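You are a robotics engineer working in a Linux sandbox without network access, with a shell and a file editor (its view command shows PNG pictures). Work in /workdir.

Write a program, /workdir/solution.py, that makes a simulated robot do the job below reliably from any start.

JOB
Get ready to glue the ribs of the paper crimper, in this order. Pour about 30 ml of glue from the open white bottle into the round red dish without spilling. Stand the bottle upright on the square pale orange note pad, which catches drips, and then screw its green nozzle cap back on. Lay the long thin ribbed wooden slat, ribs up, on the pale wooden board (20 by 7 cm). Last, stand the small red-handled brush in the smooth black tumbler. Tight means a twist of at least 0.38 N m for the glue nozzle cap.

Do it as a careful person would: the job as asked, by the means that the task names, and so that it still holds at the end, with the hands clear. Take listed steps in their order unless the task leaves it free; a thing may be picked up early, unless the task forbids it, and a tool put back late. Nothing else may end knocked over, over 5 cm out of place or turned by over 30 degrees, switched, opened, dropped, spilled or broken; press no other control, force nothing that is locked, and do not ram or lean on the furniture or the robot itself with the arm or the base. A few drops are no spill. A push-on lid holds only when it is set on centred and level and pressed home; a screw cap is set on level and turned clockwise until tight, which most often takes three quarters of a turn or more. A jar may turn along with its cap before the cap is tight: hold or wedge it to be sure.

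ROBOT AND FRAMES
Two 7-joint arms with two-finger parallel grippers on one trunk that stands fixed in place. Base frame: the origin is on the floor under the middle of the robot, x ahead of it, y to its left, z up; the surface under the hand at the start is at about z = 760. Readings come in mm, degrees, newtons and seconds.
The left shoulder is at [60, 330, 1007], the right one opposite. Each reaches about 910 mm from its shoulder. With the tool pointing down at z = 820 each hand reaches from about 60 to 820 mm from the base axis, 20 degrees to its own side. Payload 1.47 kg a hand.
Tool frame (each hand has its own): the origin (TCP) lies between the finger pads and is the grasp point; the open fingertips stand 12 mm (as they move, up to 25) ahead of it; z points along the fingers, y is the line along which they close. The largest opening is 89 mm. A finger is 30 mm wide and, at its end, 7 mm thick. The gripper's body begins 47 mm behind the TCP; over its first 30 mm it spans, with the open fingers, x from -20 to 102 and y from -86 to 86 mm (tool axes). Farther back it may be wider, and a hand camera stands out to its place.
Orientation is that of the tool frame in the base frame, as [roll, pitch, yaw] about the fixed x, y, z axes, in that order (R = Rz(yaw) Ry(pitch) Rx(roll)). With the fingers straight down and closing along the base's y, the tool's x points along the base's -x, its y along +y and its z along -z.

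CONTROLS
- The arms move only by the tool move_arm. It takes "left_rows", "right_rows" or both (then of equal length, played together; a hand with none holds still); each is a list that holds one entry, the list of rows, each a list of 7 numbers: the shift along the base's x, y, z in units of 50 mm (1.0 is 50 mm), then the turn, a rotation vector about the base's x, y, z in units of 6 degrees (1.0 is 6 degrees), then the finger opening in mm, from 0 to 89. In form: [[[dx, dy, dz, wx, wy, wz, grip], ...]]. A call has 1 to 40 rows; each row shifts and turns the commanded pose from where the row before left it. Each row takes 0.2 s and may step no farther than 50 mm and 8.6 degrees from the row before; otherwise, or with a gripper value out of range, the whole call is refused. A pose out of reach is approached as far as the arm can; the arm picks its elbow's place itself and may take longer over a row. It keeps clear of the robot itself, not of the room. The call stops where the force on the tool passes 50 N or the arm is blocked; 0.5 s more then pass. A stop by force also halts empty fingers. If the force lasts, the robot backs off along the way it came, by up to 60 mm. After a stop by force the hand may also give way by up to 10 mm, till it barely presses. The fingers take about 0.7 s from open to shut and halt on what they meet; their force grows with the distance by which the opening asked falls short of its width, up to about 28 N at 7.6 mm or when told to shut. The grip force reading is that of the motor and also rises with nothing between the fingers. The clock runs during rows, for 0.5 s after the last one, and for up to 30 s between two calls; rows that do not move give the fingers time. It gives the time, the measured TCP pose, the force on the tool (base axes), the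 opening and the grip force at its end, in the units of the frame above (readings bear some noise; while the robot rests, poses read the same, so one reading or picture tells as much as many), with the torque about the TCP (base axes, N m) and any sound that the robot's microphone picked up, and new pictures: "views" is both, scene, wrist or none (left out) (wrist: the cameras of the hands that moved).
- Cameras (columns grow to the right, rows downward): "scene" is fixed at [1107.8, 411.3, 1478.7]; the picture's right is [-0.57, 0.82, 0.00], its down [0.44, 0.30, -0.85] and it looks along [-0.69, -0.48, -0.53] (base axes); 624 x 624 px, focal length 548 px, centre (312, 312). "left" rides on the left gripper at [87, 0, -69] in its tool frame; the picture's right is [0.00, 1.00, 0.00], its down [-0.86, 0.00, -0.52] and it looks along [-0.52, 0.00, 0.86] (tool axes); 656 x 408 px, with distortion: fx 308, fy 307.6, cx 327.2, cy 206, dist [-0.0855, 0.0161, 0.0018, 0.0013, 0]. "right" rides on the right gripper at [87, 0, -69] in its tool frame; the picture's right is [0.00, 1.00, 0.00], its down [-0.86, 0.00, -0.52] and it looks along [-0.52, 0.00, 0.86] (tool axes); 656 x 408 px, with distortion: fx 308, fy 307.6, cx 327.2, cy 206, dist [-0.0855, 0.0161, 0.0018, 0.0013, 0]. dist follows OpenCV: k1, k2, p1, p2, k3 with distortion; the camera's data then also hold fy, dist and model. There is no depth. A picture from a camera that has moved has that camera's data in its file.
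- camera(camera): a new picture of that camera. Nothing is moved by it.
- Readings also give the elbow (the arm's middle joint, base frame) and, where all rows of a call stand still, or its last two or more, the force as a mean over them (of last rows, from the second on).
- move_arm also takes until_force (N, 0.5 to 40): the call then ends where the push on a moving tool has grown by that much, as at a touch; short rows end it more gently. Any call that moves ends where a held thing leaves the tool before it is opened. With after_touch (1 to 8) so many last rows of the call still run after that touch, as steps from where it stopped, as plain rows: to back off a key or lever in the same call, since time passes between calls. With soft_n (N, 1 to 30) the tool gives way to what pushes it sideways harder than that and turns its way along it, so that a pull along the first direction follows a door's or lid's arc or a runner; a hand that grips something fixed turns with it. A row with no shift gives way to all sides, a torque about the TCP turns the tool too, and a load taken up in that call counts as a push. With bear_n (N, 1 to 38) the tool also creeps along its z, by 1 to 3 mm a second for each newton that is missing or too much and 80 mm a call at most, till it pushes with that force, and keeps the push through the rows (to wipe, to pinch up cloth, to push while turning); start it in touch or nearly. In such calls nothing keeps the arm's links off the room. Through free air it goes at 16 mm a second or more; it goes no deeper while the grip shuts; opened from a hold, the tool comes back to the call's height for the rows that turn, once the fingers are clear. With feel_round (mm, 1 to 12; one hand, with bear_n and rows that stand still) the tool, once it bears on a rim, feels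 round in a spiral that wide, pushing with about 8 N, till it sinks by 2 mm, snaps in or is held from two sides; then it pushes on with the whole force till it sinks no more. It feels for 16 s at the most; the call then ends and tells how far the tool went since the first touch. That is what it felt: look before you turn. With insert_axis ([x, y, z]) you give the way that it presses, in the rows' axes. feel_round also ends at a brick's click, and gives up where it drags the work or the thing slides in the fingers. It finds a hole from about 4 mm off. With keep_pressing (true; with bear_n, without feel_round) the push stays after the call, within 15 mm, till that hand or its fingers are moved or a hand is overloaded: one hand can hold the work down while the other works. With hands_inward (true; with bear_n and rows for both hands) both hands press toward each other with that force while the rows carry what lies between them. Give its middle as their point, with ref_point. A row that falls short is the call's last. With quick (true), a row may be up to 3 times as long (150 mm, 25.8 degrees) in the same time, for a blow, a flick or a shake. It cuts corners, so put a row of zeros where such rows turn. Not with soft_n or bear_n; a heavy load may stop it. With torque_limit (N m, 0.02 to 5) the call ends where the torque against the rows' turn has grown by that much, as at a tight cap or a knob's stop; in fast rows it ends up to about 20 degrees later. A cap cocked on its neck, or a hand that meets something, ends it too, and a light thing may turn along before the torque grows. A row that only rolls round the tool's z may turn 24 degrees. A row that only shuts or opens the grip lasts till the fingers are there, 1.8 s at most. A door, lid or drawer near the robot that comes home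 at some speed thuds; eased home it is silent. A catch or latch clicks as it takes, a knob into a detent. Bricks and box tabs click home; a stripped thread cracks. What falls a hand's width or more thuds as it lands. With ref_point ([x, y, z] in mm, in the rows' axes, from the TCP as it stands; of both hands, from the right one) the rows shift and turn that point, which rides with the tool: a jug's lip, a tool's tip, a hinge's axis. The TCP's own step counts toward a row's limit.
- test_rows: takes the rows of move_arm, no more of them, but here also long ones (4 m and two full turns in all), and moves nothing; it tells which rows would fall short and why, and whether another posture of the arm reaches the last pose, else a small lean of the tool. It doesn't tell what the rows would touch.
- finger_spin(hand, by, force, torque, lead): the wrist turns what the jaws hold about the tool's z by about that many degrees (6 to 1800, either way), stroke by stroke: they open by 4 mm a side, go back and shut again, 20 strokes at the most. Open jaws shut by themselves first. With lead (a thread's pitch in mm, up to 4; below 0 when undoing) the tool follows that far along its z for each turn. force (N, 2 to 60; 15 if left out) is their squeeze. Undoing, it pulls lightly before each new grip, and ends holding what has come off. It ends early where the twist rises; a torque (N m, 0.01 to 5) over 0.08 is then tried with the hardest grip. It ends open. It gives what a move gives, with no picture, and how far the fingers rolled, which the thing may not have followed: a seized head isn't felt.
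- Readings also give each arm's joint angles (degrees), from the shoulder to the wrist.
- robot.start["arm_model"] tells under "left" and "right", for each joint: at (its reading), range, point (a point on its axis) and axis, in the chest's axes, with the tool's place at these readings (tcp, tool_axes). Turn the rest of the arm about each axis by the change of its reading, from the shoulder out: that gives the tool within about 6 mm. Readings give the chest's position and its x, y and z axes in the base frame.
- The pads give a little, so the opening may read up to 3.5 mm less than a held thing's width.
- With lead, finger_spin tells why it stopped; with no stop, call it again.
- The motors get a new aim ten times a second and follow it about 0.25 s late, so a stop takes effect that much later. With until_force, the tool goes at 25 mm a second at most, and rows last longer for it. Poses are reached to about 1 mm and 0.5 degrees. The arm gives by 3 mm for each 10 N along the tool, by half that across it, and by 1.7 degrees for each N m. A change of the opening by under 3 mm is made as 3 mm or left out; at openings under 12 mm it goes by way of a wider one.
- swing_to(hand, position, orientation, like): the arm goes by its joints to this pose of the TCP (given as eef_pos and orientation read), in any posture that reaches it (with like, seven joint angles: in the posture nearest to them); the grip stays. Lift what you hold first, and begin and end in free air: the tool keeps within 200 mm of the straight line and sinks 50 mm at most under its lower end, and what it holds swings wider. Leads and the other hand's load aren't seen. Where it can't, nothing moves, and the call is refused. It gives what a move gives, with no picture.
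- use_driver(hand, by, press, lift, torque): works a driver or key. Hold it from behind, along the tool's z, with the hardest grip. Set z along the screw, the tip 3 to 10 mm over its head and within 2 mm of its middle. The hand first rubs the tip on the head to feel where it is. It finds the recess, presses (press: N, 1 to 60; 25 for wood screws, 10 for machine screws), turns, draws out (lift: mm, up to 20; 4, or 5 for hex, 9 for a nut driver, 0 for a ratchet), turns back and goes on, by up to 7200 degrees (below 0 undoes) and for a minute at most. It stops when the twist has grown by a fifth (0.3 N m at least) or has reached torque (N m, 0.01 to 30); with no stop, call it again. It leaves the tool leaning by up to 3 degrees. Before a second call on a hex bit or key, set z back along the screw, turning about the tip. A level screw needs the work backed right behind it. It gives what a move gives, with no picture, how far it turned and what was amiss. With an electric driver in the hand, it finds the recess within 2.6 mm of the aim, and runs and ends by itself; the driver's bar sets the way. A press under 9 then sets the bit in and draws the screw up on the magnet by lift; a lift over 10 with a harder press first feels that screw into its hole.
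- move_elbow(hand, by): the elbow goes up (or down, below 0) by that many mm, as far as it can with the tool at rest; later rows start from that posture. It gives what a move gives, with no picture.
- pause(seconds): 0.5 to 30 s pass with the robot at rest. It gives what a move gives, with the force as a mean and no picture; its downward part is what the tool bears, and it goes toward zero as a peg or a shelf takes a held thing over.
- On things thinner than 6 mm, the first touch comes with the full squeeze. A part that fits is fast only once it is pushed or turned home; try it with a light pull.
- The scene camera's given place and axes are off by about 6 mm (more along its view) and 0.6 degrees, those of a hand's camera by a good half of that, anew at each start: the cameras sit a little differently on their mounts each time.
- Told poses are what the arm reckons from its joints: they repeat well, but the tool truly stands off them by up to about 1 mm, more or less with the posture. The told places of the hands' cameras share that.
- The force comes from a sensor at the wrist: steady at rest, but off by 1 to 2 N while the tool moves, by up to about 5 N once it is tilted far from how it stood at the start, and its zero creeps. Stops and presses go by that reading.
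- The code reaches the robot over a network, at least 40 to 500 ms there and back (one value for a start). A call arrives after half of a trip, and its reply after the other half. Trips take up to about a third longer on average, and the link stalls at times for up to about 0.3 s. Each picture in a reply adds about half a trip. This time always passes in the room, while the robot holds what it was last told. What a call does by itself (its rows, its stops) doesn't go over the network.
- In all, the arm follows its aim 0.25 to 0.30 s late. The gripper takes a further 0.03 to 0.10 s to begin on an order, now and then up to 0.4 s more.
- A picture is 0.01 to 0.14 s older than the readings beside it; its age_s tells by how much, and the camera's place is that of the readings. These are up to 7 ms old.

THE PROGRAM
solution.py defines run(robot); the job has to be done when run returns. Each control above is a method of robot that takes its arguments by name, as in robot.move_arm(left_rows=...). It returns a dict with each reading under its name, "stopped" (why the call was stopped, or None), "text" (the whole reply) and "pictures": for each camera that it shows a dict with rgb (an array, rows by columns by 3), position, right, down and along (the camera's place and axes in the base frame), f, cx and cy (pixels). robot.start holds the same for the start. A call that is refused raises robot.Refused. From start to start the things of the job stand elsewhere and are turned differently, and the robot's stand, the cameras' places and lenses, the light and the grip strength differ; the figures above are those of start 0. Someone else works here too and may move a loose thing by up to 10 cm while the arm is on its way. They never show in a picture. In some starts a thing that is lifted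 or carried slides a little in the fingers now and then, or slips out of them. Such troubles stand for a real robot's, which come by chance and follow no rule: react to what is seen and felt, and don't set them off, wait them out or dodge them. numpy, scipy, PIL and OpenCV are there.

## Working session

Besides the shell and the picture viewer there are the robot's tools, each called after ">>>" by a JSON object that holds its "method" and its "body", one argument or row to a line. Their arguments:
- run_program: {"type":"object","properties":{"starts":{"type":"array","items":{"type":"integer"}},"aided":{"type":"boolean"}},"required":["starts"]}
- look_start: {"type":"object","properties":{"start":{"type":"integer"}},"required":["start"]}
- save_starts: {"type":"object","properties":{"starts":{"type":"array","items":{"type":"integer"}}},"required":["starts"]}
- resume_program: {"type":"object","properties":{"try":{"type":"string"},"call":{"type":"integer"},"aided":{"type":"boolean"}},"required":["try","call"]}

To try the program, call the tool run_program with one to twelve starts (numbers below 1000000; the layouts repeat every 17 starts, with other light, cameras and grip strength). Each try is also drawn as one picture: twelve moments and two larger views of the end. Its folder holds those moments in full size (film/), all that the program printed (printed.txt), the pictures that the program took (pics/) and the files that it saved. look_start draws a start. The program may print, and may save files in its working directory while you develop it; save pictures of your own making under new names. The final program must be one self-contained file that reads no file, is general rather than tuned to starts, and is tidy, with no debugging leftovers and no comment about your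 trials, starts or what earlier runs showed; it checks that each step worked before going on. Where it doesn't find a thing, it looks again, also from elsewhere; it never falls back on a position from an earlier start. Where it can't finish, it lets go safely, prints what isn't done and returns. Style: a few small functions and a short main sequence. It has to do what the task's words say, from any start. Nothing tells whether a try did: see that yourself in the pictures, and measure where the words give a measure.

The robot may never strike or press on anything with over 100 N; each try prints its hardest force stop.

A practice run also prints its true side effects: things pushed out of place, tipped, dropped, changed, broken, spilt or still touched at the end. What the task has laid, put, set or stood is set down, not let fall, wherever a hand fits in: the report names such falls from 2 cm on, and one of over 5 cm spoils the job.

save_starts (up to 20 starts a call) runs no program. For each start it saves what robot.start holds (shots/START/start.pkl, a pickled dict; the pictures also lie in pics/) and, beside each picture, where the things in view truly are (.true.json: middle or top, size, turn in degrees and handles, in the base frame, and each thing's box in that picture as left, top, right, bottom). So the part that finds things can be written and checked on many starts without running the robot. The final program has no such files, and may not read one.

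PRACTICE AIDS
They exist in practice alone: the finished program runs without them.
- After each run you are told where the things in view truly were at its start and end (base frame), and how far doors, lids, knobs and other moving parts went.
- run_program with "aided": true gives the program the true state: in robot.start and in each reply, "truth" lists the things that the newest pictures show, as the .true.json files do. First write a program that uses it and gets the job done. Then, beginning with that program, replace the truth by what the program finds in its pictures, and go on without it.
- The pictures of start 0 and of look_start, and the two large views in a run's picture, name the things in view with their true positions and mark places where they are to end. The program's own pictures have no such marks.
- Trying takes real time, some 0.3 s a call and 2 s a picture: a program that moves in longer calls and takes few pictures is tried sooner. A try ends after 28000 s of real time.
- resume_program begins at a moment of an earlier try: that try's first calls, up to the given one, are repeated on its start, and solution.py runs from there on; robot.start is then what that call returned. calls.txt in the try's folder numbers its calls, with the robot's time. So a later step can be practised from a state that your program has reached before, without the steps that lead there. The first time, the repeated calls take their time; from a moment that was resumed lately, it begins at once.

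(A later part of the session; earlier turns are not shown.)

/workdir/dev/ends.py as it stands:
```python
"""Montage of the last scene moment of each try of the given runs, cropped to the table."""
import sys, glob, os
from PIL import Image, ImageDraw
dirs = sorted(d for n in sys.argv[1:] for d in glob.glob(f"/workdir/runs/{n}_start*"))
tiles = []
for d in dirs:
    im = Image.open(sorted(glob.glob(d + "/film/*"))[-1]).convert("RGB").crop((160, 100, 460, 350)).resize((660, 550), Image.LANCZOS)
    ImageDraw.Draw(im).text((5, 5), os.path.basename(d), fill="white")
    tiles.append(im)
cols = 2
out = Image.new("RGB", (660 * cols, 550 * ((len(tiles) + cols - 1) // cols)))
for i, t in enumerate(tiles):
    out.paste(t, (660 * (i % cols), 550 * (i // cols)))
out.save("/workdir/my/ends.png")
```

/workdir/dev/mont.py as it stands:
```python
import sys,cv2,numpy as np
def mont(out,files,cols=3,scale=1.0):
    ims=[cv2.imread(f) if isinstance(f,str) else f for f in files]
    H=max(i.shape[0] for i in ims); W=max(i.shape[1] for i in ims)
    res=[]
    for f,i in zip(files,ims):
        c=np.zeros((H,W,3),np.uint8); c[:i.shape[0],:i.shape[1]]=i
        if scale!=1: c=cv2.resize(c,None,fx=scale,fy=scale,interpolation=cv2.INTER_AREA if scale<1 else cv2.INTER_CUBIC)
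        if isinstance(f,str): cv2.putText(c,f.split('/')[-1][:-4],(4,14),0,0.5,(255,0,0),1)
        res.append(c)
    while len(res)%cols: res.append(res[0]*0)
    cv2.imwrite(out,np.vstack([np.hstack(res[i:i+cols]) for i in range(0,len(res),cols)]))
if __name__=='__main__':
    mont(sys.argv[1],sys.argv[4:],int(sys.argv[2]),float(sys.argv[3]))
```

```bash
cd /workdir && cat src/f_steps.py
```

```text
# ---------------------------------------------------------------- looking about

STATIONS = np.array([(640, 170, 1030), (480, 130, 1030), (260, 110, 1060), (380, 290, 1030), (480, 480, 1060)])
PARKING = np.array([330, 500, 1100])
BASES = {"bottle": ("pad", PAD_TOP, (36, 36)), "cap": ("bottle", CAP_SEAT, (6, 6)),
         "slat": ("board", BOARD_TOP, BOARD), "upturned slat": ("board", BOARD_TOP, BOARD)}
FALLEN = {"fallen cap": "cap", "upturned slat": "slat"}
NEEDED = {"bottle": 0.3, "cap": 0.53, "fallen cap": 0.52, "brush": 0.58, "slat": 0.42, "upturned slat": 0.43}
SEEN = 0.15


def go_to(bot, hand, position, pitch):
    def route(heading):
        return Route([Pose(position, attitude(heading, pitch))], dislike=abs(heading) / 30)
    bot.swing([hand], route, {"heading": np.arange(-20, 21, 10)}, count=200)


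def park(bot, hand):
    place = PARKING * [1, bot.arms[hand].sign, 1]
    if length(bot.pose(hand).position - place) > 10:
        go_to(bot, hand, place, 90)


def offset(pose, base):
    """How far a pose is from the middle of a base, along and across that."""
    return abs((base.inverse() @ pose).position[:2])


def locate(bot, views, name):
    """Notes where a thing is: on the base where it belongs, on the table or, though it shows less well, where it was."""
    if name == "upturned slat":
        board = bot.things["board"].place(np.vstack([box(*BOARD + 6, z)[0] for z in (0, BOARD_TOP)]))
        views = [copy(view).hide(board) for view in views]
    need, before, fit = NEEDED.get(name, 0.35), bot.things.pop(name, None), find(views, name)
    if name in BASES and BASES[name][0] in bot.things.keys() - bot.held.keys():
        base, height, extent = bot.things[BASES[name][0]], *BASES[name][1:]
        on_top = find(views, name, base.position[:2, None] + [-70, 70], base.position[2] + height)
        if on_top.score > max(need, 0.75 * fit.score) and all(offset(on_top.pose, base) < extent):
            fit = on_top
    if name == "cap" and find(views, "fallen cap", fit.pose.position[:2, None] + [-30, 30]).score > max(need, fit.score):
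        return
    if fit.score > need:
        bot.things[name] = fit.pose
    elif before and refine(views, MODELS[name], before, (3, 3, 0, 0, 0, 1)).score > 0.7 * need:
        bot.things[name] = before


def survey(bot, spread):
    """Looks over the table with the free hands, from places that vary by spread, and notes where the things are."""
    free = [hand for hand in HANDS if not bot.load(hand)]
    bot.views = views = []
    for station in STATIONS:
        for side in HANDS:
            hand = side if side in free else other_hand(side)
            with suppress(Trouble):
                go_to(bot, hand, station * [1, bot.arms[side].sign, 1] + spread * RANDOM.uniform((-1, -1, 0), 1), 60)
                views.append(bot.view(hand))
    for hand in free:
        park(bot, hand)
    require(views, "the table cannot be seen")
    for name in ("pad", "board", "dish", "tumbler", "bottle", "cap", "slat", "brush", *FALLEN):
        if name not in bot.held and FALLEN.get(name) not in bot.things:
            locate(bot, views, name)
    if "bottle" in bot.things.keys() - bot.held.keys():
        bot.things["bottle"] = refine(views, MODELS["bottle"], bot.things["bottle"], (2, 2, 0, 0, 0, 60)).pose
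    bot.clutter = clutter_distance(views, bot.posts(POSTS))


def watch(bot, hand, name):
    """Checks that a thing is still where it was, not shifted even along its length, and notes its place; gives the view."""
    model = CAPPED if name == "bottle" and "cap" in bot.placed else MODELS[name]
    view, size = bot.view(hand), model.point.max(0)[:2]
    fit = likelier(*(refine([view], model, bot.things[name], (along, 9, 0, 0, 0, 3), count=240) for along in (9, size[0])))
    require(fit.score > SEEN and all(offset(fit.pose, bot.things[name]) < 7 + size / 10), f"the {name} is not where it was")
    bot.things[name] = fit.pose
    return view


def stand_by(bot, hand, point, drop):
    """Brings a free hand to where it sees a place that the working hand's own camera cannot see."""
    bot.swing([hand], *lookout_route(bot, hand, point, drop), count=400)


def regard(bot, name, *others):
    """Notes how a thing sits in the fingers, by that hand's view and any others; gives that view."""
    hand, model = bot.held[name].hand, MODELS[name]
    view, reaches = bot.view(hand), [(6, 3, 6, 0, 0, 0), (6, 3, 6 + np.ptp(model.point[:, 2]) / 6, 0, 12, 0)]
    fit = likelier(*(refine([view, *others], model, bot.where(name), reach, 12) for reach in reaches))
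    require(fit.score > SEEN, f"the {name} does not show in the fingers")
    bot.held[name] = bot.held[name]._replace(grasp=fit.pose.inverse() @ bot.pose(hand))
    return view


# ---------------------------------------------------------------- handling things

Grip = namedtuple("Grip", "opening leaving least most flat clear")
Grip.__doc__ = """The openings before and after a grasp, the least and most width in it, whether the thing lies flat,
and how high over the table it is clear of the place where it is set down."""
GRIPS = {"bottle": Grip(OPEN, OPEN, 36, 52, False, 150), "cap": Grip(42, 42, 26, 32, False, 155),
         "slat": Grip(36, 42, 16, 23, True, 40), "upturned slat": Grip(36, 42, 16, 23, True, 40),
         "brush": Grip(36, 26, 12, 19, True, 250), "fallen cap": Grip(46, 46, 26, 33, True, 60)}
EMPTY, SAG = 1.5, 60


def touch_down(bot, hand, goal, slack=7):
    """Lowers a hand till it bears on something, which has to be at about the goal."""
    require(not bot.play(hand, [goal.raised(slack + 3)], step=5, until_force=5), f"the {hand} hand met something too soon")
    require(bot.play(hand, [goal.raised(-slack)], step=2, until_force=3), f"the {hand} hand met nothing")


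def shut_on(bot, hand, name):
    bot.jaws(hand, 0)
    require(GRIPS[name].least < bot.width(hand) < GRIPS[name].most, f"the fingers did not close on the {name}")


def seize(bot, hand, name, route, choice):
    """Closes in on a thing and shuts the fingers on it, looking at it anew at every stage."""
    grip = GRIPS[name]
    for back in (APPROACH, 65, 35, 22 * grip.flat):
        watch(bot, hand, name)
        bot.grip[hand] = grip.opening
        bot.move(hand, route(**choice).take[-1].back(back), step=30)
    if grip.flat:
        touch_down(bot, hand, route(**choice).take[-1], 15)
    shut_on(bot, hand, name)
    if grip.flat:
        watch(bot, hand, name)


def take(bot, name, route, options, hands=HANDS, count=600, **how):
    """Picks a thing up unless it is held, and lifts it; gives the hand and the choice for the rest of the route."""
    how.update(handled=name, opening=GRIPS[name].opening, count=count)
    if name in bot.held:
        _, hand, choice, *_ = bot.plans([bot.held[name].hand], route, options, swing=False, **how)[0]
    else:
        _, hand, choice, *_ = bot.swing(hands, route, options, **how)
        bot.misses.append(route(**choice).take[-1].position)
        seize(bot, hand, name, route, choice)
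        bot.misses.pop()
        bot.held[name] = Held(hand, route(**choice).grasp, GRIPS[name].least)
        bot.placed.discard(name)
    bot.move(hand, route(**choice).carry[0], step=25)
    return hand, choice


def release(bot, hand, name):
    """Opens the fingers and draws them back."""
    bot.things[name] = bot.where(name)
    bot.held.pop(name, None)
    bot.placed.add(name)
    bot.jaws(hand, GRIPS[name].leaving)
    bot.move(hand, bot.pose(hand).back(RETREAT), step=20)


def clear_away(bot, hand):
    """Takes an empty hand up and to its side."""
    pose = bot.pose(hand)
    bot.move(hand, pose.at(max(pose.position[2], HOVER)))
    bot.jaws(hand, OPEN)
    park(bot, hand)


def set_down(bot, name, route, options):
    """Takes a thing unless it is held, and lets go of it where it meets the table at the route's end."""
    hand, choice = take(bot, name, route, options)
    bot.move(hand, route(**choice).carry[-2], route(**choice).carry[-1].raised(18), step=30, turn=6)
    touch_down(bot, hand, route(**choice).carry[-1], 12)
    release(bot, hand, name)
    clear_away(bot, hand)


def let_down(bot, name):
    """Lowers a thing till it meets what is under it, however low it hangs, and lets go."""
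    hand = bot.held[name].hand
    bot.play(hand, [bot.pose(hand).at(TABLE)], step=2.5, until_force=4)
    release(bot, hand, name)
    clear_away(bot, hand)


def put_back(bot, name):
    """Sets a thing down where it was taken from."""
    def route(turn, height):
        goal = bot.things[name].facing(bot.things[name].yaw + turn)
        return transfer(bot, name, None, height, [goal.at(TABLE + height), goal], abs(turn) / 90 + height / 200)

    hand, grasp, _ = bot.held[name]
    if not bot.is_at(hand, (bot.things[name] @ grasp).at(bot.pose(hand).position[2]), 15):
        _, choice = take(bot, name, route, {"turn": HEADINGS, "height": GRIPS[name].clear + np.array([0, 55, 110])})
        bot.move(hand, route(**choice).carry[-2], step=30, turn=6)
    let_down(bot, name)


def rests_on_base(bot, name, extent):
    """Whether a thing was set down, is on top of its base, and is this near the middle of that."""
    if name not in bot.placed or not {name, BASES[name][0]} <= bot.things.keys():
        return False
    pose, base, height = bot.things[name], bot.things[BASES[name][0]], BASES[name][1]
    return abs(pose.position[2] - base.position[2] - height) < 5 and all(offset(pose, base) < extent)


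# ---------------------------------------------------------------- the glue

DOSE, AFTERFLOW = 30.0, 1.5


def is_poured(bot):
    return bot.glue > DOSE - AFTERFLOW


def pour_glue(bot):
    route, options = bottle_route(bot, by_dish=True)
    hand, choice = take(bot, "bottle", route, options, count=1500, into="dish")

    def tip(tilt, lift=0, turn=6):
        grasp = bot.held["bottle"].grasp
        bot.move(hand, pouring(bot.things["dish"], choice["spout"], tilt, grasp.heading).raised(lift) @ grasp, step=25, turn=turn)

    regard(bot, "bottle")
    bot.move(hand, route(**choice).carry[1], step=25, turn=6)
    over_dish = bot.pose(hand)
    try:
        for lift in (40, 0):
            tip(SAFE_TILT, lift)
            watch(bot, hand, "dish")
        regard(bot, "bottle")
        meter_out(bot, hand, tip)
    finally:
        tip(SAFE_TILT)
        bot.call("pause", seconds=3)
        tip(SAFE_TILT, 40)
        bot.move(hand, over_dish, step=25, turn=6)
    stand_bottle(bot)


def meter_out(bot, hand, tip):
    """Tilts the bottle on, slowly once the glue runs, till the dish holds the dose."""
    tilt, amounts, dish = SAFE_TILT, [0, 0], bot.things["dish"]
    while not is_poured(bot):
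        require(tilt < 110, "no more glue comes out")
        tilt += 0.4 if bot.glue > 6 else 1.5
        tip(tilt, turn=0.5)
        view = bot.view(hand)
        dish = refine([view], RIM, dish, (3, 3, 2, 0, 0, 0), 16).pose
        amounts.append(glue_amount(view, dish))
        bot.glue = np.median(amounts[-3:])


def is_on_pad(bot):
    return rests_on_base(bot, "bottle", 16)


def stand_bottle(bot):
    route, options = bottle_route(bot, by_dish=False)
    hand, choice = take(bot, "bottle", route, options)
    helper = other_hand(hand)
    bot.move(hand, route(**choice).carry[-2], route(**choice).carry[-1].raised(60), step=25, turn=6)
    stand_by(bot, helper, bot.things["pad"].raised(PAD_TOP).position, 60)
    regard(bot, "bottle", watch(bot, helper, "pad"))
    touch_down(bot, hand, route(**choice).carry[-1])
    watch(bot, helper, "pad")
    require(all(offset(bot.where("bottle"), bot.things["pad"]) < 10), "the bottle is not in the middle of the pad")
    release(bot, hand, "bottle")
    park(bot, helper)
    clear_away(bot, hand)


# ---------------------------------------------------------------- the cap

TWIST = 0.5
AT_NECK = {"handled": "bottle", "opening": GRIPS["cap"].opening, "room": 15}


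def is_capped(bot):
    return rests_on_base(bot, "cap", 6)


def is_tight(bot):
    return bot.tight


def put_cap_on(bot):
    """Lowers the cap over the neck, again and a little aside if it lands on the rim, and lets it rest there."""
    route, options = cap_route(bot)
    hand, choice = take(bot, "cap", route, options, into="bottle")

    def over_rim(gap, aside=0):
        position, axes = route(**choice).carry[-1].raised(NECK_TOP + gap - CAP_SEAT)
        return Pose(position + aside, axes)

    for gap in (20, 8):
        bot.move(hand, over_rim(gap), step=25, turn=6)
        ring = refine([regard(bot, "cap")], RING, bot.things["bottle"], (7, 7, 0, 0, 0, 0))
        require(ring.score > SEEN, "the bottle's neck does not show")
        bot.things["bottle"] = ring.pose
    for aside in (0.7 * np.sqrt(count) * level(137.5 * count) for count in range(25)):
        bot.move(hand, over_rim(4, aside))
        require(bot.play(hand, [over_rim(-15, aside)], step=2, until_force=3), "the cap has missed the neck")
        if bot.pose(hand).position[2] < over_rim(-5).position[2]:
            bot.cap_turn = 0.0
            release(bot, hand, "cap")
            clear_away(bot, hand)
            return
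    raise Trouble("the cap does not settle on the neck")


def plan_holds(bot):
    """The ways for a free hand to hold the bottle so that the other can reach its cap, the best first."""
    found = []
    for hand, side in [(hand, side) for hand in HANDS for side in (0, 180) if not bot.load(hand)]:
        with suppress(Trouble):
            route, options = hold_route(bot, [side])
            plan = bot.plans([hand], route, options, count=400, handled="bottle")[0]
            screw = bot.plans([other_hand(hand)], *screw_route(bot, route(**plan.choice).take[-1]), beside=plan.last, **AT_NECK)[0]
            found.append(plan._replace(cost=plan.cost + screw.cost))
    require(found, "the hands cannot both reach the bottle")
    return sorted(found, key=lambda plan: plan.cost)


def screw_cap(bot):
    if "cap" not in bot.things:
        set_down(bot, "fallen cap", *righting_route(bot))
        del bot.things["fallen cap"]
        return
    if not is_capped(bot):
        put_cap_on(bot)
    hold = hold_route(bot)[0]
    _, holder, choice, *_ = bot.begin(hold, plan_holds(bot))
    seize(bot, holder, "bottle", hold, choice)
    watch(bot, holder, "bottle")
    bot.things["cap"] = bot.things["bottle"].raised(CAP_SEAT)
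    screw, options = screw_route(bot, bot.pose(holder))
    _, capper, choice, *_ = bot.swing([other_hand(holder)], screw, options, **AT_NECK)
    bot.grip[capper] = GRIPS["cap"].opening
    bot.move(capper, *screw(**choice).take[1:], step=20)
    tighten(bot, capper, bot.pose(holder).heading + choice["side"])
    bot.move(capper, bot.pose(capper).raised(APPROACH), step=20)
    clear_away(bot, capper)
    release(bot, holder, "bottle")
    clear_away(bot, holder)


def stroke(bot, hand, heading, angle, pace):
    """Grips the cap, turns it clockwise by the angle or till it resists, and lets go; tells whether it resisted."""
    start, end = (bot.things["cap"].facing(heading + way * angle / 2) @ CAP_GRASP for way in (1, -1))
    bot.move(hand, start)
    shut_on(bot, hand, "cap")
    stop = bot.play(hand, [Pose(bot.pose(hand).position, end.axes)], turn=pace, bear_n=5, torque_limit=TWIST)
    bot.cap_turn += wrap(start.yaw - bot.pose(hand).yaw)
    bot.jaws(hand, GRIPS["cap"].leaving)
    return "torque" in stop


def tighten(bot, hand, heading):
    """Turns the cap on till it twice withstands the twist. If it binds early, it is cocked and is turned back."""
    stops = 0
    for _ in range(14):
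        stops = stops + 1 if stroke(bot, hand, heading, 90, 2 if stops else 5) else 0
        if stops and bot.cap_turn < 100:
            stops = 0
            stroke(bot, hand, heading, -90, 5)
        if stops == 2:
            bot.tight = True
            return
    raise Trouble("the cap does not get tight")


# ---------------------------------------------------------------- the slat and the brush

def is_on_board(bot):
    return rests_on_base(bot, "slat", (45, 12))


def lay_slat(bot):
    if "slat" not in bot.things:
        turn_slat_over(bot)
    set_down(bot, "slat", *slat_route(bot))


def turn_slat_over(bot):
    """One hand offers the upturned slat and lets go, the other rolls it over by its end, the first takes it again."""
    offer, options = offer_route(bot)
    hand, choice = take(bot, "upturned slat", offer, options)
    bot.move(hand, offer(**choice).carry[-1], step=30)
    helper, grasp, hold = other_hand(hand), bot.held["upturned slat"].grasp, bot.pose(hand)
    roll, options = roll_route(bot, helper)
    _, before, *rolls, after = roll(**bot.swing([helper], roll, options, beside=bot.joints(hand)).choice).take
    bot.grip[helper] = OPEN
    bot.move(helper, before, rolls[0], step=20)
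    bot.jaws(helper, 0)
    require(EMPTY < bot.width(helper) < 8, "the other hand has missed the slat")
    del bot.held["upturned slat"]
    bot.jaws(hand, 50)
    bot.move(hand, hold.raised(30))
    bot.play(helper, rolls[1:])
    if not bot.is_at(helper, rolls[-1], 8):
        bot.move(helper, rolls[1], rolls[0])
    bot.move(hand, hold.raised(-3), step=15)
    shut_on(bot, hand, "slat")
    bot.things["slat"], bot.held["slat"] = bot.things.pop("upturned slat"), Held(hand, grasp, GRIPS["slat"].least)
    bot.jaws(helper, OPEN)
    bot.move(helper, after, step=20)
    clear_away(bot, helper)


def is_in_tumbler(bot):
    """Whether the brush has left its place on the table and shows in the tumbler's dark mouth."""
    if "brush" in bot.held or "brush" in bot.things.keys() - bot.placed or "tumbler" not in bot.things:
        return False
    mouth = bot.things["tumbler"].place(np.array([oval(radius, 125, 48)[0] for radius in range(4, 26, 2)]))
    return any(np.mean(view.read(view.rgb[..., 0] - view.rgb[..., 1], mouth) > 12) > 0.015 for view in bot.views)


def stand_brush(bot):
    route, options = brush_route(bot)
    hand, choice = take(bot, "brush", route, options, into="tumbler")
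    helper = other_hand(hand)
    bot.move(hand, route(**choice).carry[-2], step=30)
    stand_by(bot, helper, bot.things["tumbler"].raised(165).position, 100)
    regard(bot, "brush", watch(bot, helper, "tumbler"))
    bot.move(hand, route(**choice).carry[-2])
    touch_down(bot, hand, route(**choice).carry[-1].raised(6), 18)
    watch(bot, helper, "tumbler")
    require(length(offset(bot.where("brush"), bot.things["tumbler"])) < 25, "the brush is not in the tumbler")
    bot.move(hand, bot.pose(hand).raised(3))
    release(bot, hand, "brush")
    del bot.things["brush"]
    park(bot, helper)
    clear_away(bot, hand)


# ---------------------------------------------------------------- the job

Step = namedtuple("Step", "do is_done words")
STEPS = [Step(pour_glue, is_poured, "pour the glue into the dish"),
         Step(stand_bottle, is_on_pad, "stand the bottle on the pad"),
         Step(screw_cap, is_tight, "screw the cap on tight"),
         Step(lay_slat, is_on_board, "lay the slat on the board"),
         Step(stand_brush, is_in_tumbler, "stand the brush in the tumbler")]
ROUNDS = 20


def steps_left(bot):
    return [step for step in STEPS if not step.is_done(bot)]


def settle_slip(bot, name):
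    """Forgets a thing that has slipped out; one that the fingers have caught at a thinner place is set down."""
    hand, grasp, _ = bot.held.pop(name)
    with suppress(Trouble):
        bot.call("pause", seconds=1)
    if bot.width(hand) > EMPTY:
        bot.held[name] = Held(hand, grasp.raised(SAG), EMPTY)
    for way in (put_back, let_down):
        if name in bot.held.keys() - bot.lost():
            with suppress(Trouble):
                way(bot, name)


def back_off(bot):
    """Takes the hands out of the work, the higher one first; what they still carry well, they keep."""
    while bot.lost():
        settle_slip(bot, bot.lost()[0])
    for hand in sorted(HANDS, key=lambda hand: -bot.pose(hand).position[2]):
        name, pose = bot.load(hand), bot.pose(hand)
        with suppress(Trouble):
            if name:
                bot.move(hand, pose.raised(max(0, TABLE + GRIPS[name].clear - bot.where(name).position[2])), step=25)
                continue
            bot.jaws(hand, np.clip(bot.width(hand) + 16, bot.grip[hand], OPEN))
            if pose.position[2] < HOVER - 10:
                bot.move(hand, pose.back(RETREAT), step=20)
            clear_away(bot, hand)


def unload(bot, names):
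    """Puts these things back if they are still held."""
    for name in bot.held.keys() & names:
        try:
            put_back(bot, name)
        except Trouble as trouble:
            print(f"Putting the {name} back: {trouble}.")
            back_off(bot)


def give_up(bot):
    """Frees the hands; what cannot be put back is set down right where it is."""
    unload(bot, list(bot.held))
    for name in list(bot.held):
        with suppress(Trouble):
            let_down(bot, name)
    back_off(bot)
    print("Not done:", "; ".join(step.words for step in steps_left(bot)) or "the last look over the table")


def run(robot):
    """Looks over the table and does the first step that is left, till a look shows that none is."""
    bot, troubles = Bot(robot), 0
    for _ in range(ROUNDS):
        carried = list(bot.held)
        try:
            survey(bot, min(20 * troubles, 50))
            if not steps_left(bot):
                print(f"Done, with about {bot.glue + AFTERFLOW:.0f} ml of glue in the dish.")
                return
            steps_left(bot)[0].do(bot)
        except Trouble as trouble:
            print(f"Beginning again: {trouble}.")
            troubles += 1
            back_off(bot)
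            unload(bot, carried + [name for name in GRIPS if GRIPS[name].flat])
    give_up(bot)
```

>>> {"method": "run_program", "body": {
  "starts": [612,613,614,615]
}}

```text
start 612: the program ran to its end; ended at 762 s after 363 calls; force stops 0; side effects: none; picture: runs/055_start612/film.png
truly, at the start (base frame, mm): white glue bottle middle [504.0, 28.0, 823.0], turned -41.0 degrees; glue dish middle [281.0, 25.0, 783.0], turned 44.0 degrees; sticky notes middle [420.0, 133.0, 765.0], turned 2.0 degrees; three-rib crimper slat middle [708.0, -301.0, 762.0], turned 87.0 degrees; scrap board middle [561.0, -150.0, 766.0], turned 101.0 degrees; glue brush middle [276.0, -163.0, 765.0], turned -72.0 degrees; black tumbler middle [413.0, 241.0, 823.0], turned 23.0 degrees; stapler arm middle [535.0, 272.0, 801.0], turned to -0.0 degrees (shut 0.0, open 9.0); glue nozzle cap middle [410.0, -50.0, 783.0], turned 90.0 degrees; stapler middle [535.0, 270.0, 776.0], turned 98.0 degrees
truly, at the end (base frame, mm): white glue bottle middle [424.0, 135.0, 833.0], turned -91.0 degrees; glue dish middle [281.0, 25.0, 783.0], turned 44.0 degrees; sticky notes middle [420.0, 133.0, 765.0], turned 2.0 degrees; three-rib crimper slat middle [561.0, -151.0, 774.0], turned 100.0 degrees; scrap board middle [561.0, -150.0, 766.0], turned 101.0 degrees; glue brush middle [428.0, 253.0, 847.0], turned 27.0 degrees; black tumbler middle [413.0, 241.0, 823.0], turned 23.0 degrees; glue stick cap middle [430.0, 480.0, 842.0], turned 90.0 degrees; glue stick middle [430.0, 480.0, 804.0], turned 90.0 degrees; bone folder middle [340.0, 530.0, 763.0], turned 90.0 degrees; finished prop bag middle [500.0, -600.0, 783.0]; yardstick middle [270.0, 650.0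, 761.0], turned 90.0 degrees; spring clamp arm middle [382.0, 699.0, 773.0], turned to -0.0 degrees (shut 0.0, open 36.0); spring clamp middle [413.0, 695.0, 773.0], turned 90.0 degrees; glue nozzle cap middle [424.0, 135.0, 907.0], turned -161.0 degrees; stapler arm middle [535.0, 272.0, 801.0], turned to -0.0 degrees (shut 0.0, open 9.0)
truly, parts that move: stapler arm turns from 0 (shut) to 9 (open) degrees: -0 at the start, -0 to -0 on the way, -0 at the end; binder clip handle turns from 0 (shut) to 42 (open) degrees: -0 at the start, -0 to -0 on the way, -0 at the end; binder clip handle turns from 0 (shut) to 42 (open) degrees: -0 at the start, -0 to -0 on the way, -0 at the end; left glasses arm turns from 0 (shut) to 72 (open) degrees: 0 at the start, 0 to 0 on the way, 0 at the end; spring clamp arm turns from 0 (shut) to 36 (open) degrees: -0 at the start, -0 to -0 on the way, -0 at the end; binder clip handle turns from 0 (shut) to 42 (open) degrees: -0 at the start, -0 to -0 on the way, -0 at the end
Beginning again: the brush is not where it was.
Done, with about 31 ml of glue in the dish.

start 613: the program ran to its end; ended at 586 s after 362 calls; force stops 0; side effects: none; picture: runs/055_start613/film.png
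truly, at the start (base frame, mm): white glue bottle middle [512.0, 51.0, 823.0], turned -71.0 degrees; glue dish middle [390.0, 359.0, 783.0], turned -168.0 degrees; sticky notes middle [358.0, 28.0, 765.0], turned 13.0 degrees; three-rib crimper slat middle [626.0, -251.0, 762.0], turned -100.0 degrees; scrap board middle [460.0, -284.0, 766.0], turned 17.0 degrees; glue brush middle [282.0, -240.0, 765.0], turned 78.0 degrees; black tumbler middle [716.0, 84.0, 823.0], turned 50.0 degrees; glue nozzle cap middle [410.0, -50.0, 783.0], turned 90.0 degrees; stapler arm middle [535.0, 272.0, 801.0], turned to -0.0 degrees (shut 0.0, open 9.0); stapler middle [535.0, 270.0, 776.0], turned 98.0 degrees; glue stick cap middle [430.0, 480.0, 842.0], turned 90.0 degrees; eraser middle [640.0, 220.0, 766.0], turned 120.0 degrees; glue stick middle [430.0, 480.0, 804.0], turned 90.0 degrees
truly, at the end (base frame, mm): white glue bottle middle [360.0, 30.0, 833.0], turned -88.0 degrees; glue dish middle [390.0, 359.0, 783.0], turned -168.0 degrees; sticky notes middle [358.0, 28.0, 765.0], turned 13.0 degrees; three-rib crimper slat middle [462.0, -283.0, 774.0], turned 17.0 degrees; scrap board middle [460.0, -284.0, 766.0], turned 17.0 degrees; glue brush middle [724.0, 92.0, 843.0], turned -7.0 degrees; black tumbler middle [716.0, 84.0, 823.0], turned 50.0 degrees; glue stick cap middle [430.0, 480.0, 842.0], turned 90.0 degrees; glue stick middle [430.0, 480.0, 804.0], turned 90.0 degrees; bone folder middle [340.0, 530.0, 763.0], turned 90.0 degrees; finished prop bag middle [500.0, -600.0, 783.0]; yardstick middle [270.0, 650.0, 761.0], turned 90.0 degrees; spring clamp arm middle [382.0, 699.0, 773.0], turned to -0.0 degrees (shut 0.0, open 36.0); spring clamp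 middle [413.0, 695.0, 773.0], turned 90.0 degrees; stapler arm middle [535.0, 272.0, 801.0], turned to -0.0 degrees (shut 0.0, open 9.0); stapler middle [535.0, 270.0, 776.0], turned 98.0 degrees
truly, parts that move: stapler arm turns from 0 (shut) to 9 (open) degrees: -0 at the start, -0 to -0 on the way, -0 at the end; binder clip handle turns from 0 (shut) to 42 (open) degrees: -0 at the start, -0 to -0 on the way, -0 at the end; binder clip handle turns from 0 (shut) to 42 (open) degrees: -0 at the start, -0 to -0 on the way, -0 at the end; spring clamp arm turns from 0 (shut) to 36 (open) degrees: -0 at the start, -0 to -0 on the way, -0 at the end; binder clip handle turns from 0 (shut) to 42 (open) degrees: -0 at the start, -0 to -0 on the way, -0 at the end
Beginning again: the brush is not where it was.
Done, with about 31 ml of glue in the dish.

start 614: the program ran to its end; ended at 578 s after 322 calls; force stops 0; side effects: none; picture: runs/055_start614/film.png
truly, at the start (base frame, mm): white glue bottle middle [696.0, 71.0, 823.0], turned 165.0 degrees; glue dish middle [310.0, 55.0, 783.0], turned -45.0 degrees; sticky notes middle [356.0, -150.0, 765.0], turned -145.0 degrees; three-rib crimper slat middle [642.0, -54.0, 762.0], turned 169.0 degrees; scrap board middle [602.0, -236.0, 766.0], turned 78.0 degrees; glue brush middle [409.0, -345.0, 765.0], turned 140.0 degrees; black tumbler middle [510.0, 76.0, 823.0], turned 175.0 degrees; glue nozzle cap middle [460.0, -50.0, 783.0], turned 90.0 degrees
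truly, at the end (base frame, mm): white glue bottle middle [359.0, -150.0, 833.0], turned 150.0 degrees; glue dish middle [310.0, 55.0, 783.0], turned -45.0 degrees; sticky notes middle [357.0, -151.0, 765.0], turned -145.0 degrees; three-rib crimper slat middle [602.0, -231.0, 774.0], turned -101.0 degrees; scrap board middle [602.0, -236.0, 766.0], turned 78.0 degrees; glue brush middle [509.0, 92.0, 847.0], turned 95.0 degrees; black tumbler middle [510.0, 76.0, 823.0], turned 175.0 degrees; glue stick cap middle [480.0, 480.0, 842.0], turned 90.0 degrees; glue stick middle [480.0, 480.0, 804.0], turned 90.0 degrees; bone folder middle [390.0, 530.0, 763.0], turned 90.0 degrees; yardstick middle [320.0, 650.0, 761.0], turned 90.0 degrees; spring clamp arm middle [432.0, 699.0, 773.0], turned to -0.0 degrees (shut 0.0, open 36.0); finished prop bag middle [550.0, -600.0, 783.0]; glue nozzle cap middle [359.0, -150.0, 907.0], turned -172.0 degrees; spring clamp middle [463.0, 695.0, 773.0], turned 90.0 degrees
truly, parts that move: stapler arm turns from 0 (shut) to 9 (open) degrees: -0 at the start, -0 to -0 on the way, -0 at the end; binder clip handle turns from 0 (shut) to 42 (open) degrees: -0 at the start, -0 to -0 on the way, -0 at the end; binder clip handle turns from 0 (shut) to 42 (open) degrees: -0 at the start, -0 to -0 on the way, -0 at the end; binder clip handle turns from 0 (shut) to 42 (open) degrees: -0 at the start, -0 to -0 on the way, -0 at the end; spring clamp arm turns from 0 (shut) to 36 (open) degrees: -0 at the start, -0 to -0 on the way, -0 at the end
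Done, with about 31 ml of glue in the dish.

start 615: the program ran to its end; ended at 527 s after 330 calls; force stops 0; side effects: none; picture: runs/055_start615/film.png
truly, at the start (base frame, mm): white glue bottle middle [763.0, 146.0, 823.0], turned -82.0 degrees; glue dish middle [456.0, 304.0, 783.0], turned -159.0 degrees; sticky notes middle [455.0, 165.0, 765.0], turned -6.0 degrees; three-rib crimper slat middle [731.0, -294.0, 762.0], turned -100.0 degrees; scrap board middle [610.0, -298.0, 766.0], turned 89.0 degrees; glue brush middle [519.0, -258.0, 765.0], turned 106.0 degrees; black tumbler middle [586.0, -121.0, 823.0], turned 169.0 degrees; glue nozzle cap middle [460.0, -100.0, 783.0], turned 90.0 degrees
truly, at the end (base frame, mm): white glue bottle middle [454.0, 168.0, 833.0], turned -133.0 degrees; glue dish middle [456.0, 304.0, 783.0], turned -159.0 degrees; sticky notes middle [455.0, 166.0, 765.0], turned -6.0 degrees; three-rib crimper slat middle [612.0, -318.0, 774.0], turned -91.0 degrees; scrap board middle [610.0, -298.0, 766.0], turned 89.0 degrees; black tumbler middle [586.0, -121.0, 823.0], turned 169.0 degrees; glue stick cap middle [480.0, 430.0, 842.0], turned 90.0 degrees; glue stick middle [480.0, 430.0, 804.0], turned 90.0 degrees; bone folder middle [390.0, 480.0, 763.0], turned 90.0 degrees; yardstick middle [320.0, 600.0, 761.0], turned 90.0 degrees; spring clamp arm middle [432.0, 649.0, 773.0], turned to -0.0 degrees (shut 0.0, open 36.0); spring clamp middle [463.0, 645.0, 773.0], turned 90.0 degrees; glue nozzle cap middle [454.0, 168.0, 907.0], turned -158.0 degrees; finished prop bag middle [550.0, -650.0, 783.0]
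truly, parts that move: stapler arm turns from 0 (shut) to 9 (open) degrees: -0 at the start, -0 to -0 on the way, -0 at the end; binder clip handle turns from 0 (shut) to 42 (open) degrees: -0 at the start, -0 to -0 on the way, -0 at the end; binder clip handle turns from 0 (shut) to 42 (open) degrees: -0 at the start, -0 to -0 on the way, -0 at the end; left glasses arm turns from 0 (shut) to 72 (open) degrees: 0 at the start, 0 to 0 on the way, 0 at the end; spring clamp arm turns from 0 (shut) to 36 (open) degrees: -0 at the start, -0 to -0 on the way, -0 at the end; binder clip handle turns from 0 (shut) to 42 (open) degrees: -0 at the start, -0 to -0 on the way, -0 at the end; right glasses arm turns from 0 (shut) to 72 (open) degrees: 0 at the start, 0 to 0 on the way, 0 at the end
Done, with about 32 ml of glue in the dish.
```

```bash
cd /workdir && python dev/ends.py 055 && ls runs/055_start615 && cat runs/055_start612/printed.txt
```

```text
calls.txt
film
film.png
pics
printed.txt
solution.py
Beginning again: the brush is not where it was.
Done, with about 31 ml of glue in the dish.
```

View /workdir/my/ends.png

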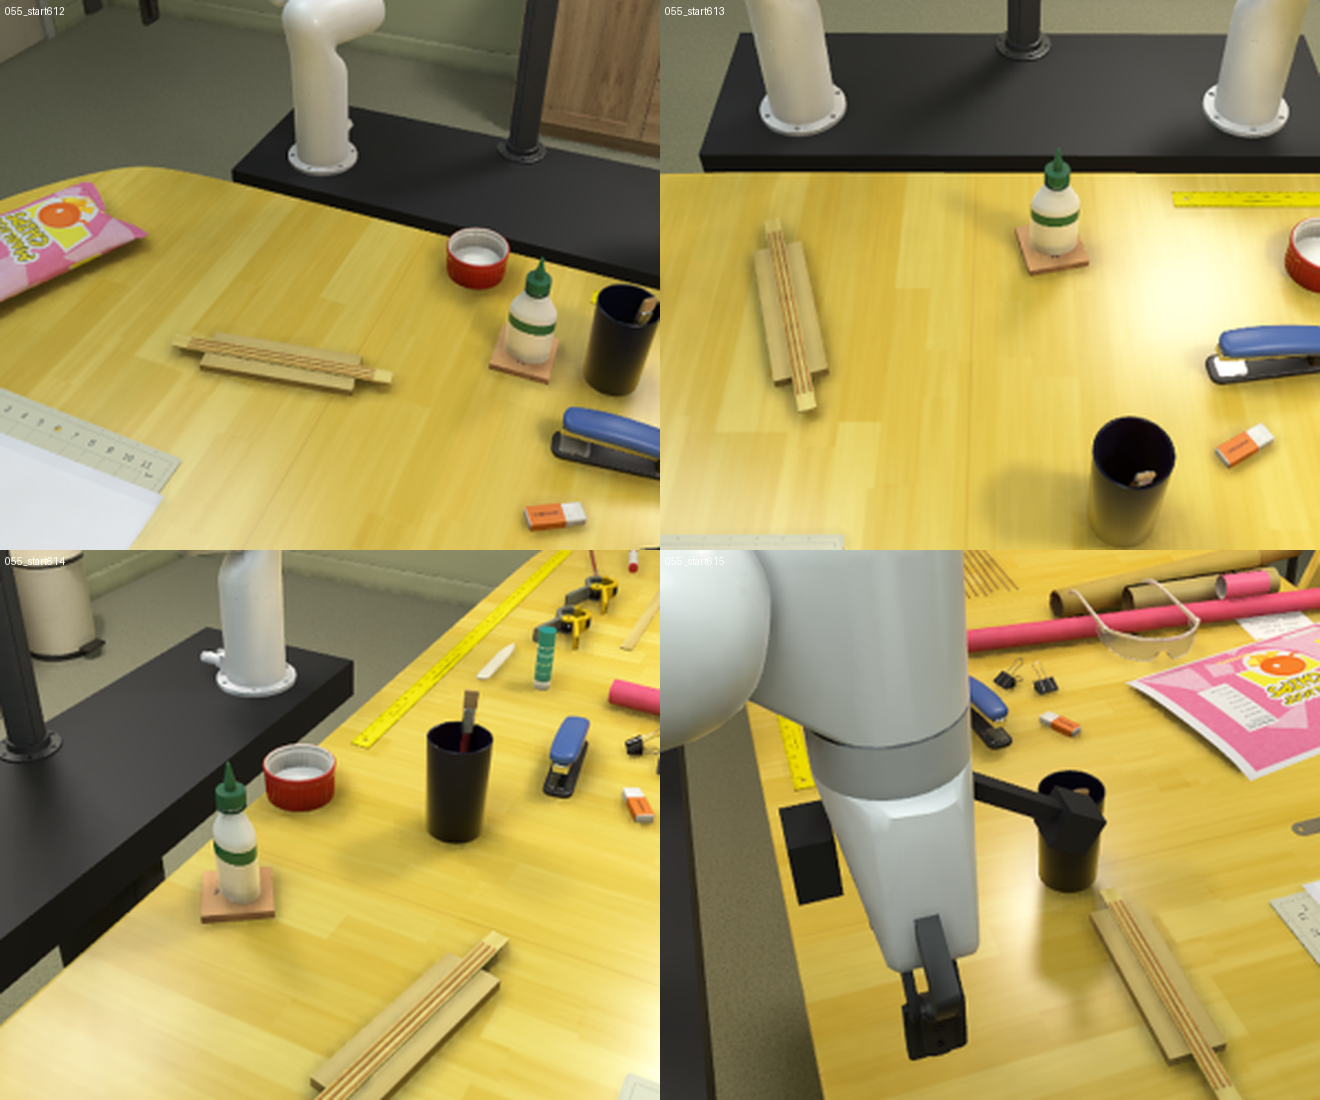

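```bash
cd /workdir && cat dev/pc.py; tail -30 runs/055_start615/calls.txt | cut -c1-140; ls runs/055_start615/pics | tail -24
```

```text
"""pc.py RUNDIR cols scale call,call,...: montage of the pictures of these camera calls."""
import sys,glob,cv2
sys.path.insert(0,'/workdir/dev')
from mont import mont
def files(run):
    d=glob.glob(f'/workdir/runs/{run}')[0]
    calls=[int(l.split()[0]) for l in open(d+'/calls.txt') if l.split()[-1]=='camera']
    F=[f for f in sorted(glob.glob(d+'/pics/*.png')) if not f.split('/')[-1].startswith('000_')]
    assert len(F)==len(calls),(len(F),len(calls))
    return dict(zip(calls,F))
if __name__=='__main__':
    F=files(sys.argv[1]); ims=[]
    for n in map(int,sys.argv[4].split(',')):
        im=cv2.imread(F[n]); cv2.putText(im,f"{n} {F[n].split('_')[-1][:-4]}",(4,22),0,0.8,(255,0,0),2); ims.append(im)
    mont('/workdir/my/m.png',ims,int(sys.argv[2]),float(sys.argv[3]))
301 490.1 s camera
302 491.1 s move_arm
303 492.2 s move_arm
304 493.4 s move_arm
305 497.2 s swing_to
306 498.4 s move_arm
307 499.9 s move_arm
308 503.0 s swing_to
309 505.6 s swing_to
310 505.7 s camera
311 507.7 s swing_to
312 507.8 s camera
313 509.4 s swing_to
314 509.5 s camera
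315 510.9 s swing_to
316 511.0 s camera
317 512.6 s swing_to
318 512.7 s camera
319 514.3 s swing_to
320 514.4 s camera
321 516.2 s swing_to
322 516.3 s camera
323 517.9 s swing_to
324 518.0 s camera
325 520.3 s swing_to
326 520.4 s camera
327 522.8 s swing_to
328 522.9 s camera
329 524.6 s swing_to
330 526.5 s swing_to
331_right.json
331_right.png
336_left.json
336_left.png
345_left.json
345_left.png
347_right.json
347_right.png
349_left.json
349_left.png
351_right.json
351_right.png
353_left.json
353_left.png
356_right.json
356_right.png
358_left.json
358_left.png
360_right.json
360_right.png
362_left.json
362_left.png
364_right.json
364_right.png
```

```bash
cd /workdir && tail -90 runs/055_start612/calls.txt | cut -c1-110; echo; tail -90 runs/055_start613/calls.txt | cut -c1-110
```

```text
274 547.8 s swing_to
275 580.6 s swing_to
276 581.1 s camera
277 583.5 s move_arm
278 584.0 s camera
279 585.8 s move_arm
280 586.2 s camera
281 587.8 s move_arm
282 588.2 s camera
283 589.8 s move_arm
284 591.0 s move_arm
285 592.2 s move_arm
286 593.8 s move_arm
287 595.6 s move_arm
288 597.7 s move_arm
289 599.3 s move_arm
290 602.6 s swing_to
291 605.8 s swing_to
292 606.3 s camera
293 609.9 s swing_to
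294 610.3 s camera
295 613.2 s swing_to
296 613.6 s camera
297 615.9 s swing_to
298 616.4 s camera
299 618.5 s swing_to
300 619.0 s camera
301 621.9 s swing_to
302 622.4 s camera
303 625.3 s swing_to
304 625.9 s camera
305 628.2 s swing_to
306 628.6 s camera
307 630.9 s swing_to
308 631.3 s camera
309 634.3 s swing_to
310 634.7 s camera
311 637.2 s swing_to
312 640.2 s swing_to
313 673.3 s swing_to
314 673.8 s camera
315 676.2 s move_arm
316 676.6 s camera
317 678.6 s move_arm
318 679.1 s camera
319 680.9 s move_arm
320 681.4 s camera
321 683.0 s move_arm
322 684.4 s move_arm
323 687.3 s move_arm
324 688.9 s move_arm
325 689.4 s camera
326 692.8 s move_arm
327 697.4 s move_arm
328 700.9 s swing_to
329 701.4 s camera
330 702.2 s camera
331 703.8 s move_arm
332 710.2 s move_arm
333 714.1 s move_arm
334 714.6 s camera
335 716.1 s move_arm
336 717.5 s move_arm
337 719.3 s move_arm
338 722.6 s swing_to
339 724.3 s move_arm
340 726.0 s move_arm
341 729.5 s swing_to
342 732.0 s swing_to
343 732.5 s camera
344 735.3 s swing_to
345 735.7 s camera
346 737.7 s swing_to
347 738.2 s camera
348 740.6 s swing_to
349 741.1 s camera
350 743.2 s swing_to
351 743.7 s camera
352 746.0 s swing_to
353 746.5 s camera
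354 748.7 s swing_to
355 749.1 s camera
356 751.9 s swing_to
357 752.4 s camera
358 754.5 s swing_to
359 755.0 s camera
360 757.2 s swing_to
361 757.7 s camera
362 760.0 s swing_to
363 762.0 s swing_to

273 408.3 s swing_to
274 440.6 s swing_to
275 440.6 s camera
276 442.5 s move_arm
277 442.6 s camera
278 443.7 s move_arm
279 443.8 s camera
280 444.9 s move_arm
281 444.9 s camera
282 445.8 s move_arm
283 446.6 s move_arm
284 447.4 s move_arm
285 448.4 s move_arm
286 449.5 s move_arm
287 450.9 s move_arm
288 452.1 s move_arm
289 455.0 s swing_to
290 456.7 s swing_to
291 456.8 s camera
292 459.7 s swing_to
293 459.8 s camera
294 463.0 s swing_to
295 463.0 s camera
296 465.3 s swing_to
297 465.3 s camera
298 468.0 s swing_to
299 468.1 s camera
300 469.7 s swing_to
301 469.8 s camera
302 471.4 s swing_to
303 471.5 s camera
304 473.0 s swing_to
305 473.1 s camera
306 476.6 s swing_to
307 476.6 s camera
308 478.2 s swing_to
309 478.3 s camera
310 480.1 s swing_to
311 481.8 s swing_to
312 514.4 s swing_to
313 514.5 s camera
314 517.0 s move_arm
315 517.0 s camera
316 518.1 s move_arm
317 518.2 s camera
318 519.4 s move_arm
319 519.4 s camera
320 520.3 s move_arm
321 521.5 s move_arm
322 524.1 s move_arm
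323 525.3 s move_arm
324 525.3 s camera
325 528.0 s move_arm
326 532.2 s move_arm
327 535.8 s swing_to
328 535.8 s camera
329 536.0 s camera
330 537.0 s move_arm
331 543.0 s move_arm
332 546.3 s move_arm
333 546.3 s camera
334 547.3 s move_arm
335 548.2 s move_arm
336 549.6 s move_arm
337 552.1 s swing_to
338 553.5 s move_arm
339 554.9 s move_arm
340 558.2 s swing_to
341 560.2 s swing_to
342 560.2 s camera
343 562.2 s swing_to
344 562.3 s camera
345 564.0 s swing_to
346 564.1 s camera
347 567.9 s swing_to
348 568.0 s camera
349 569.6 s swing_to
350 569.6 s camera
351 572.4 s swing_to
352 572.5 s camera
353 574.1 s swing_to
354 574.2 s camera
355 575.9 s swing_to
356 575.9 s camera
357 577.5 s swing_to
358 577.5 s camera
359 579.2 s swing_to
360 579.3 s camera
361 581.0 s swing_to
362 585.5 s swing_to
```

```bash
cd /workdir && python dev/pc.py 055_start615 2 1 310,312,314,316,322,324 && cp my/m.png my/m615.png && python dev/pc.py 055_start612 2 1 276,278,280,282,314,320 && cp my/m.png my/m612.png && python dev/pc.py 055_start613 2 1 275,277,279,281,313,319 && cp my/m.png my/m613.png
```

```text
(no output)
```

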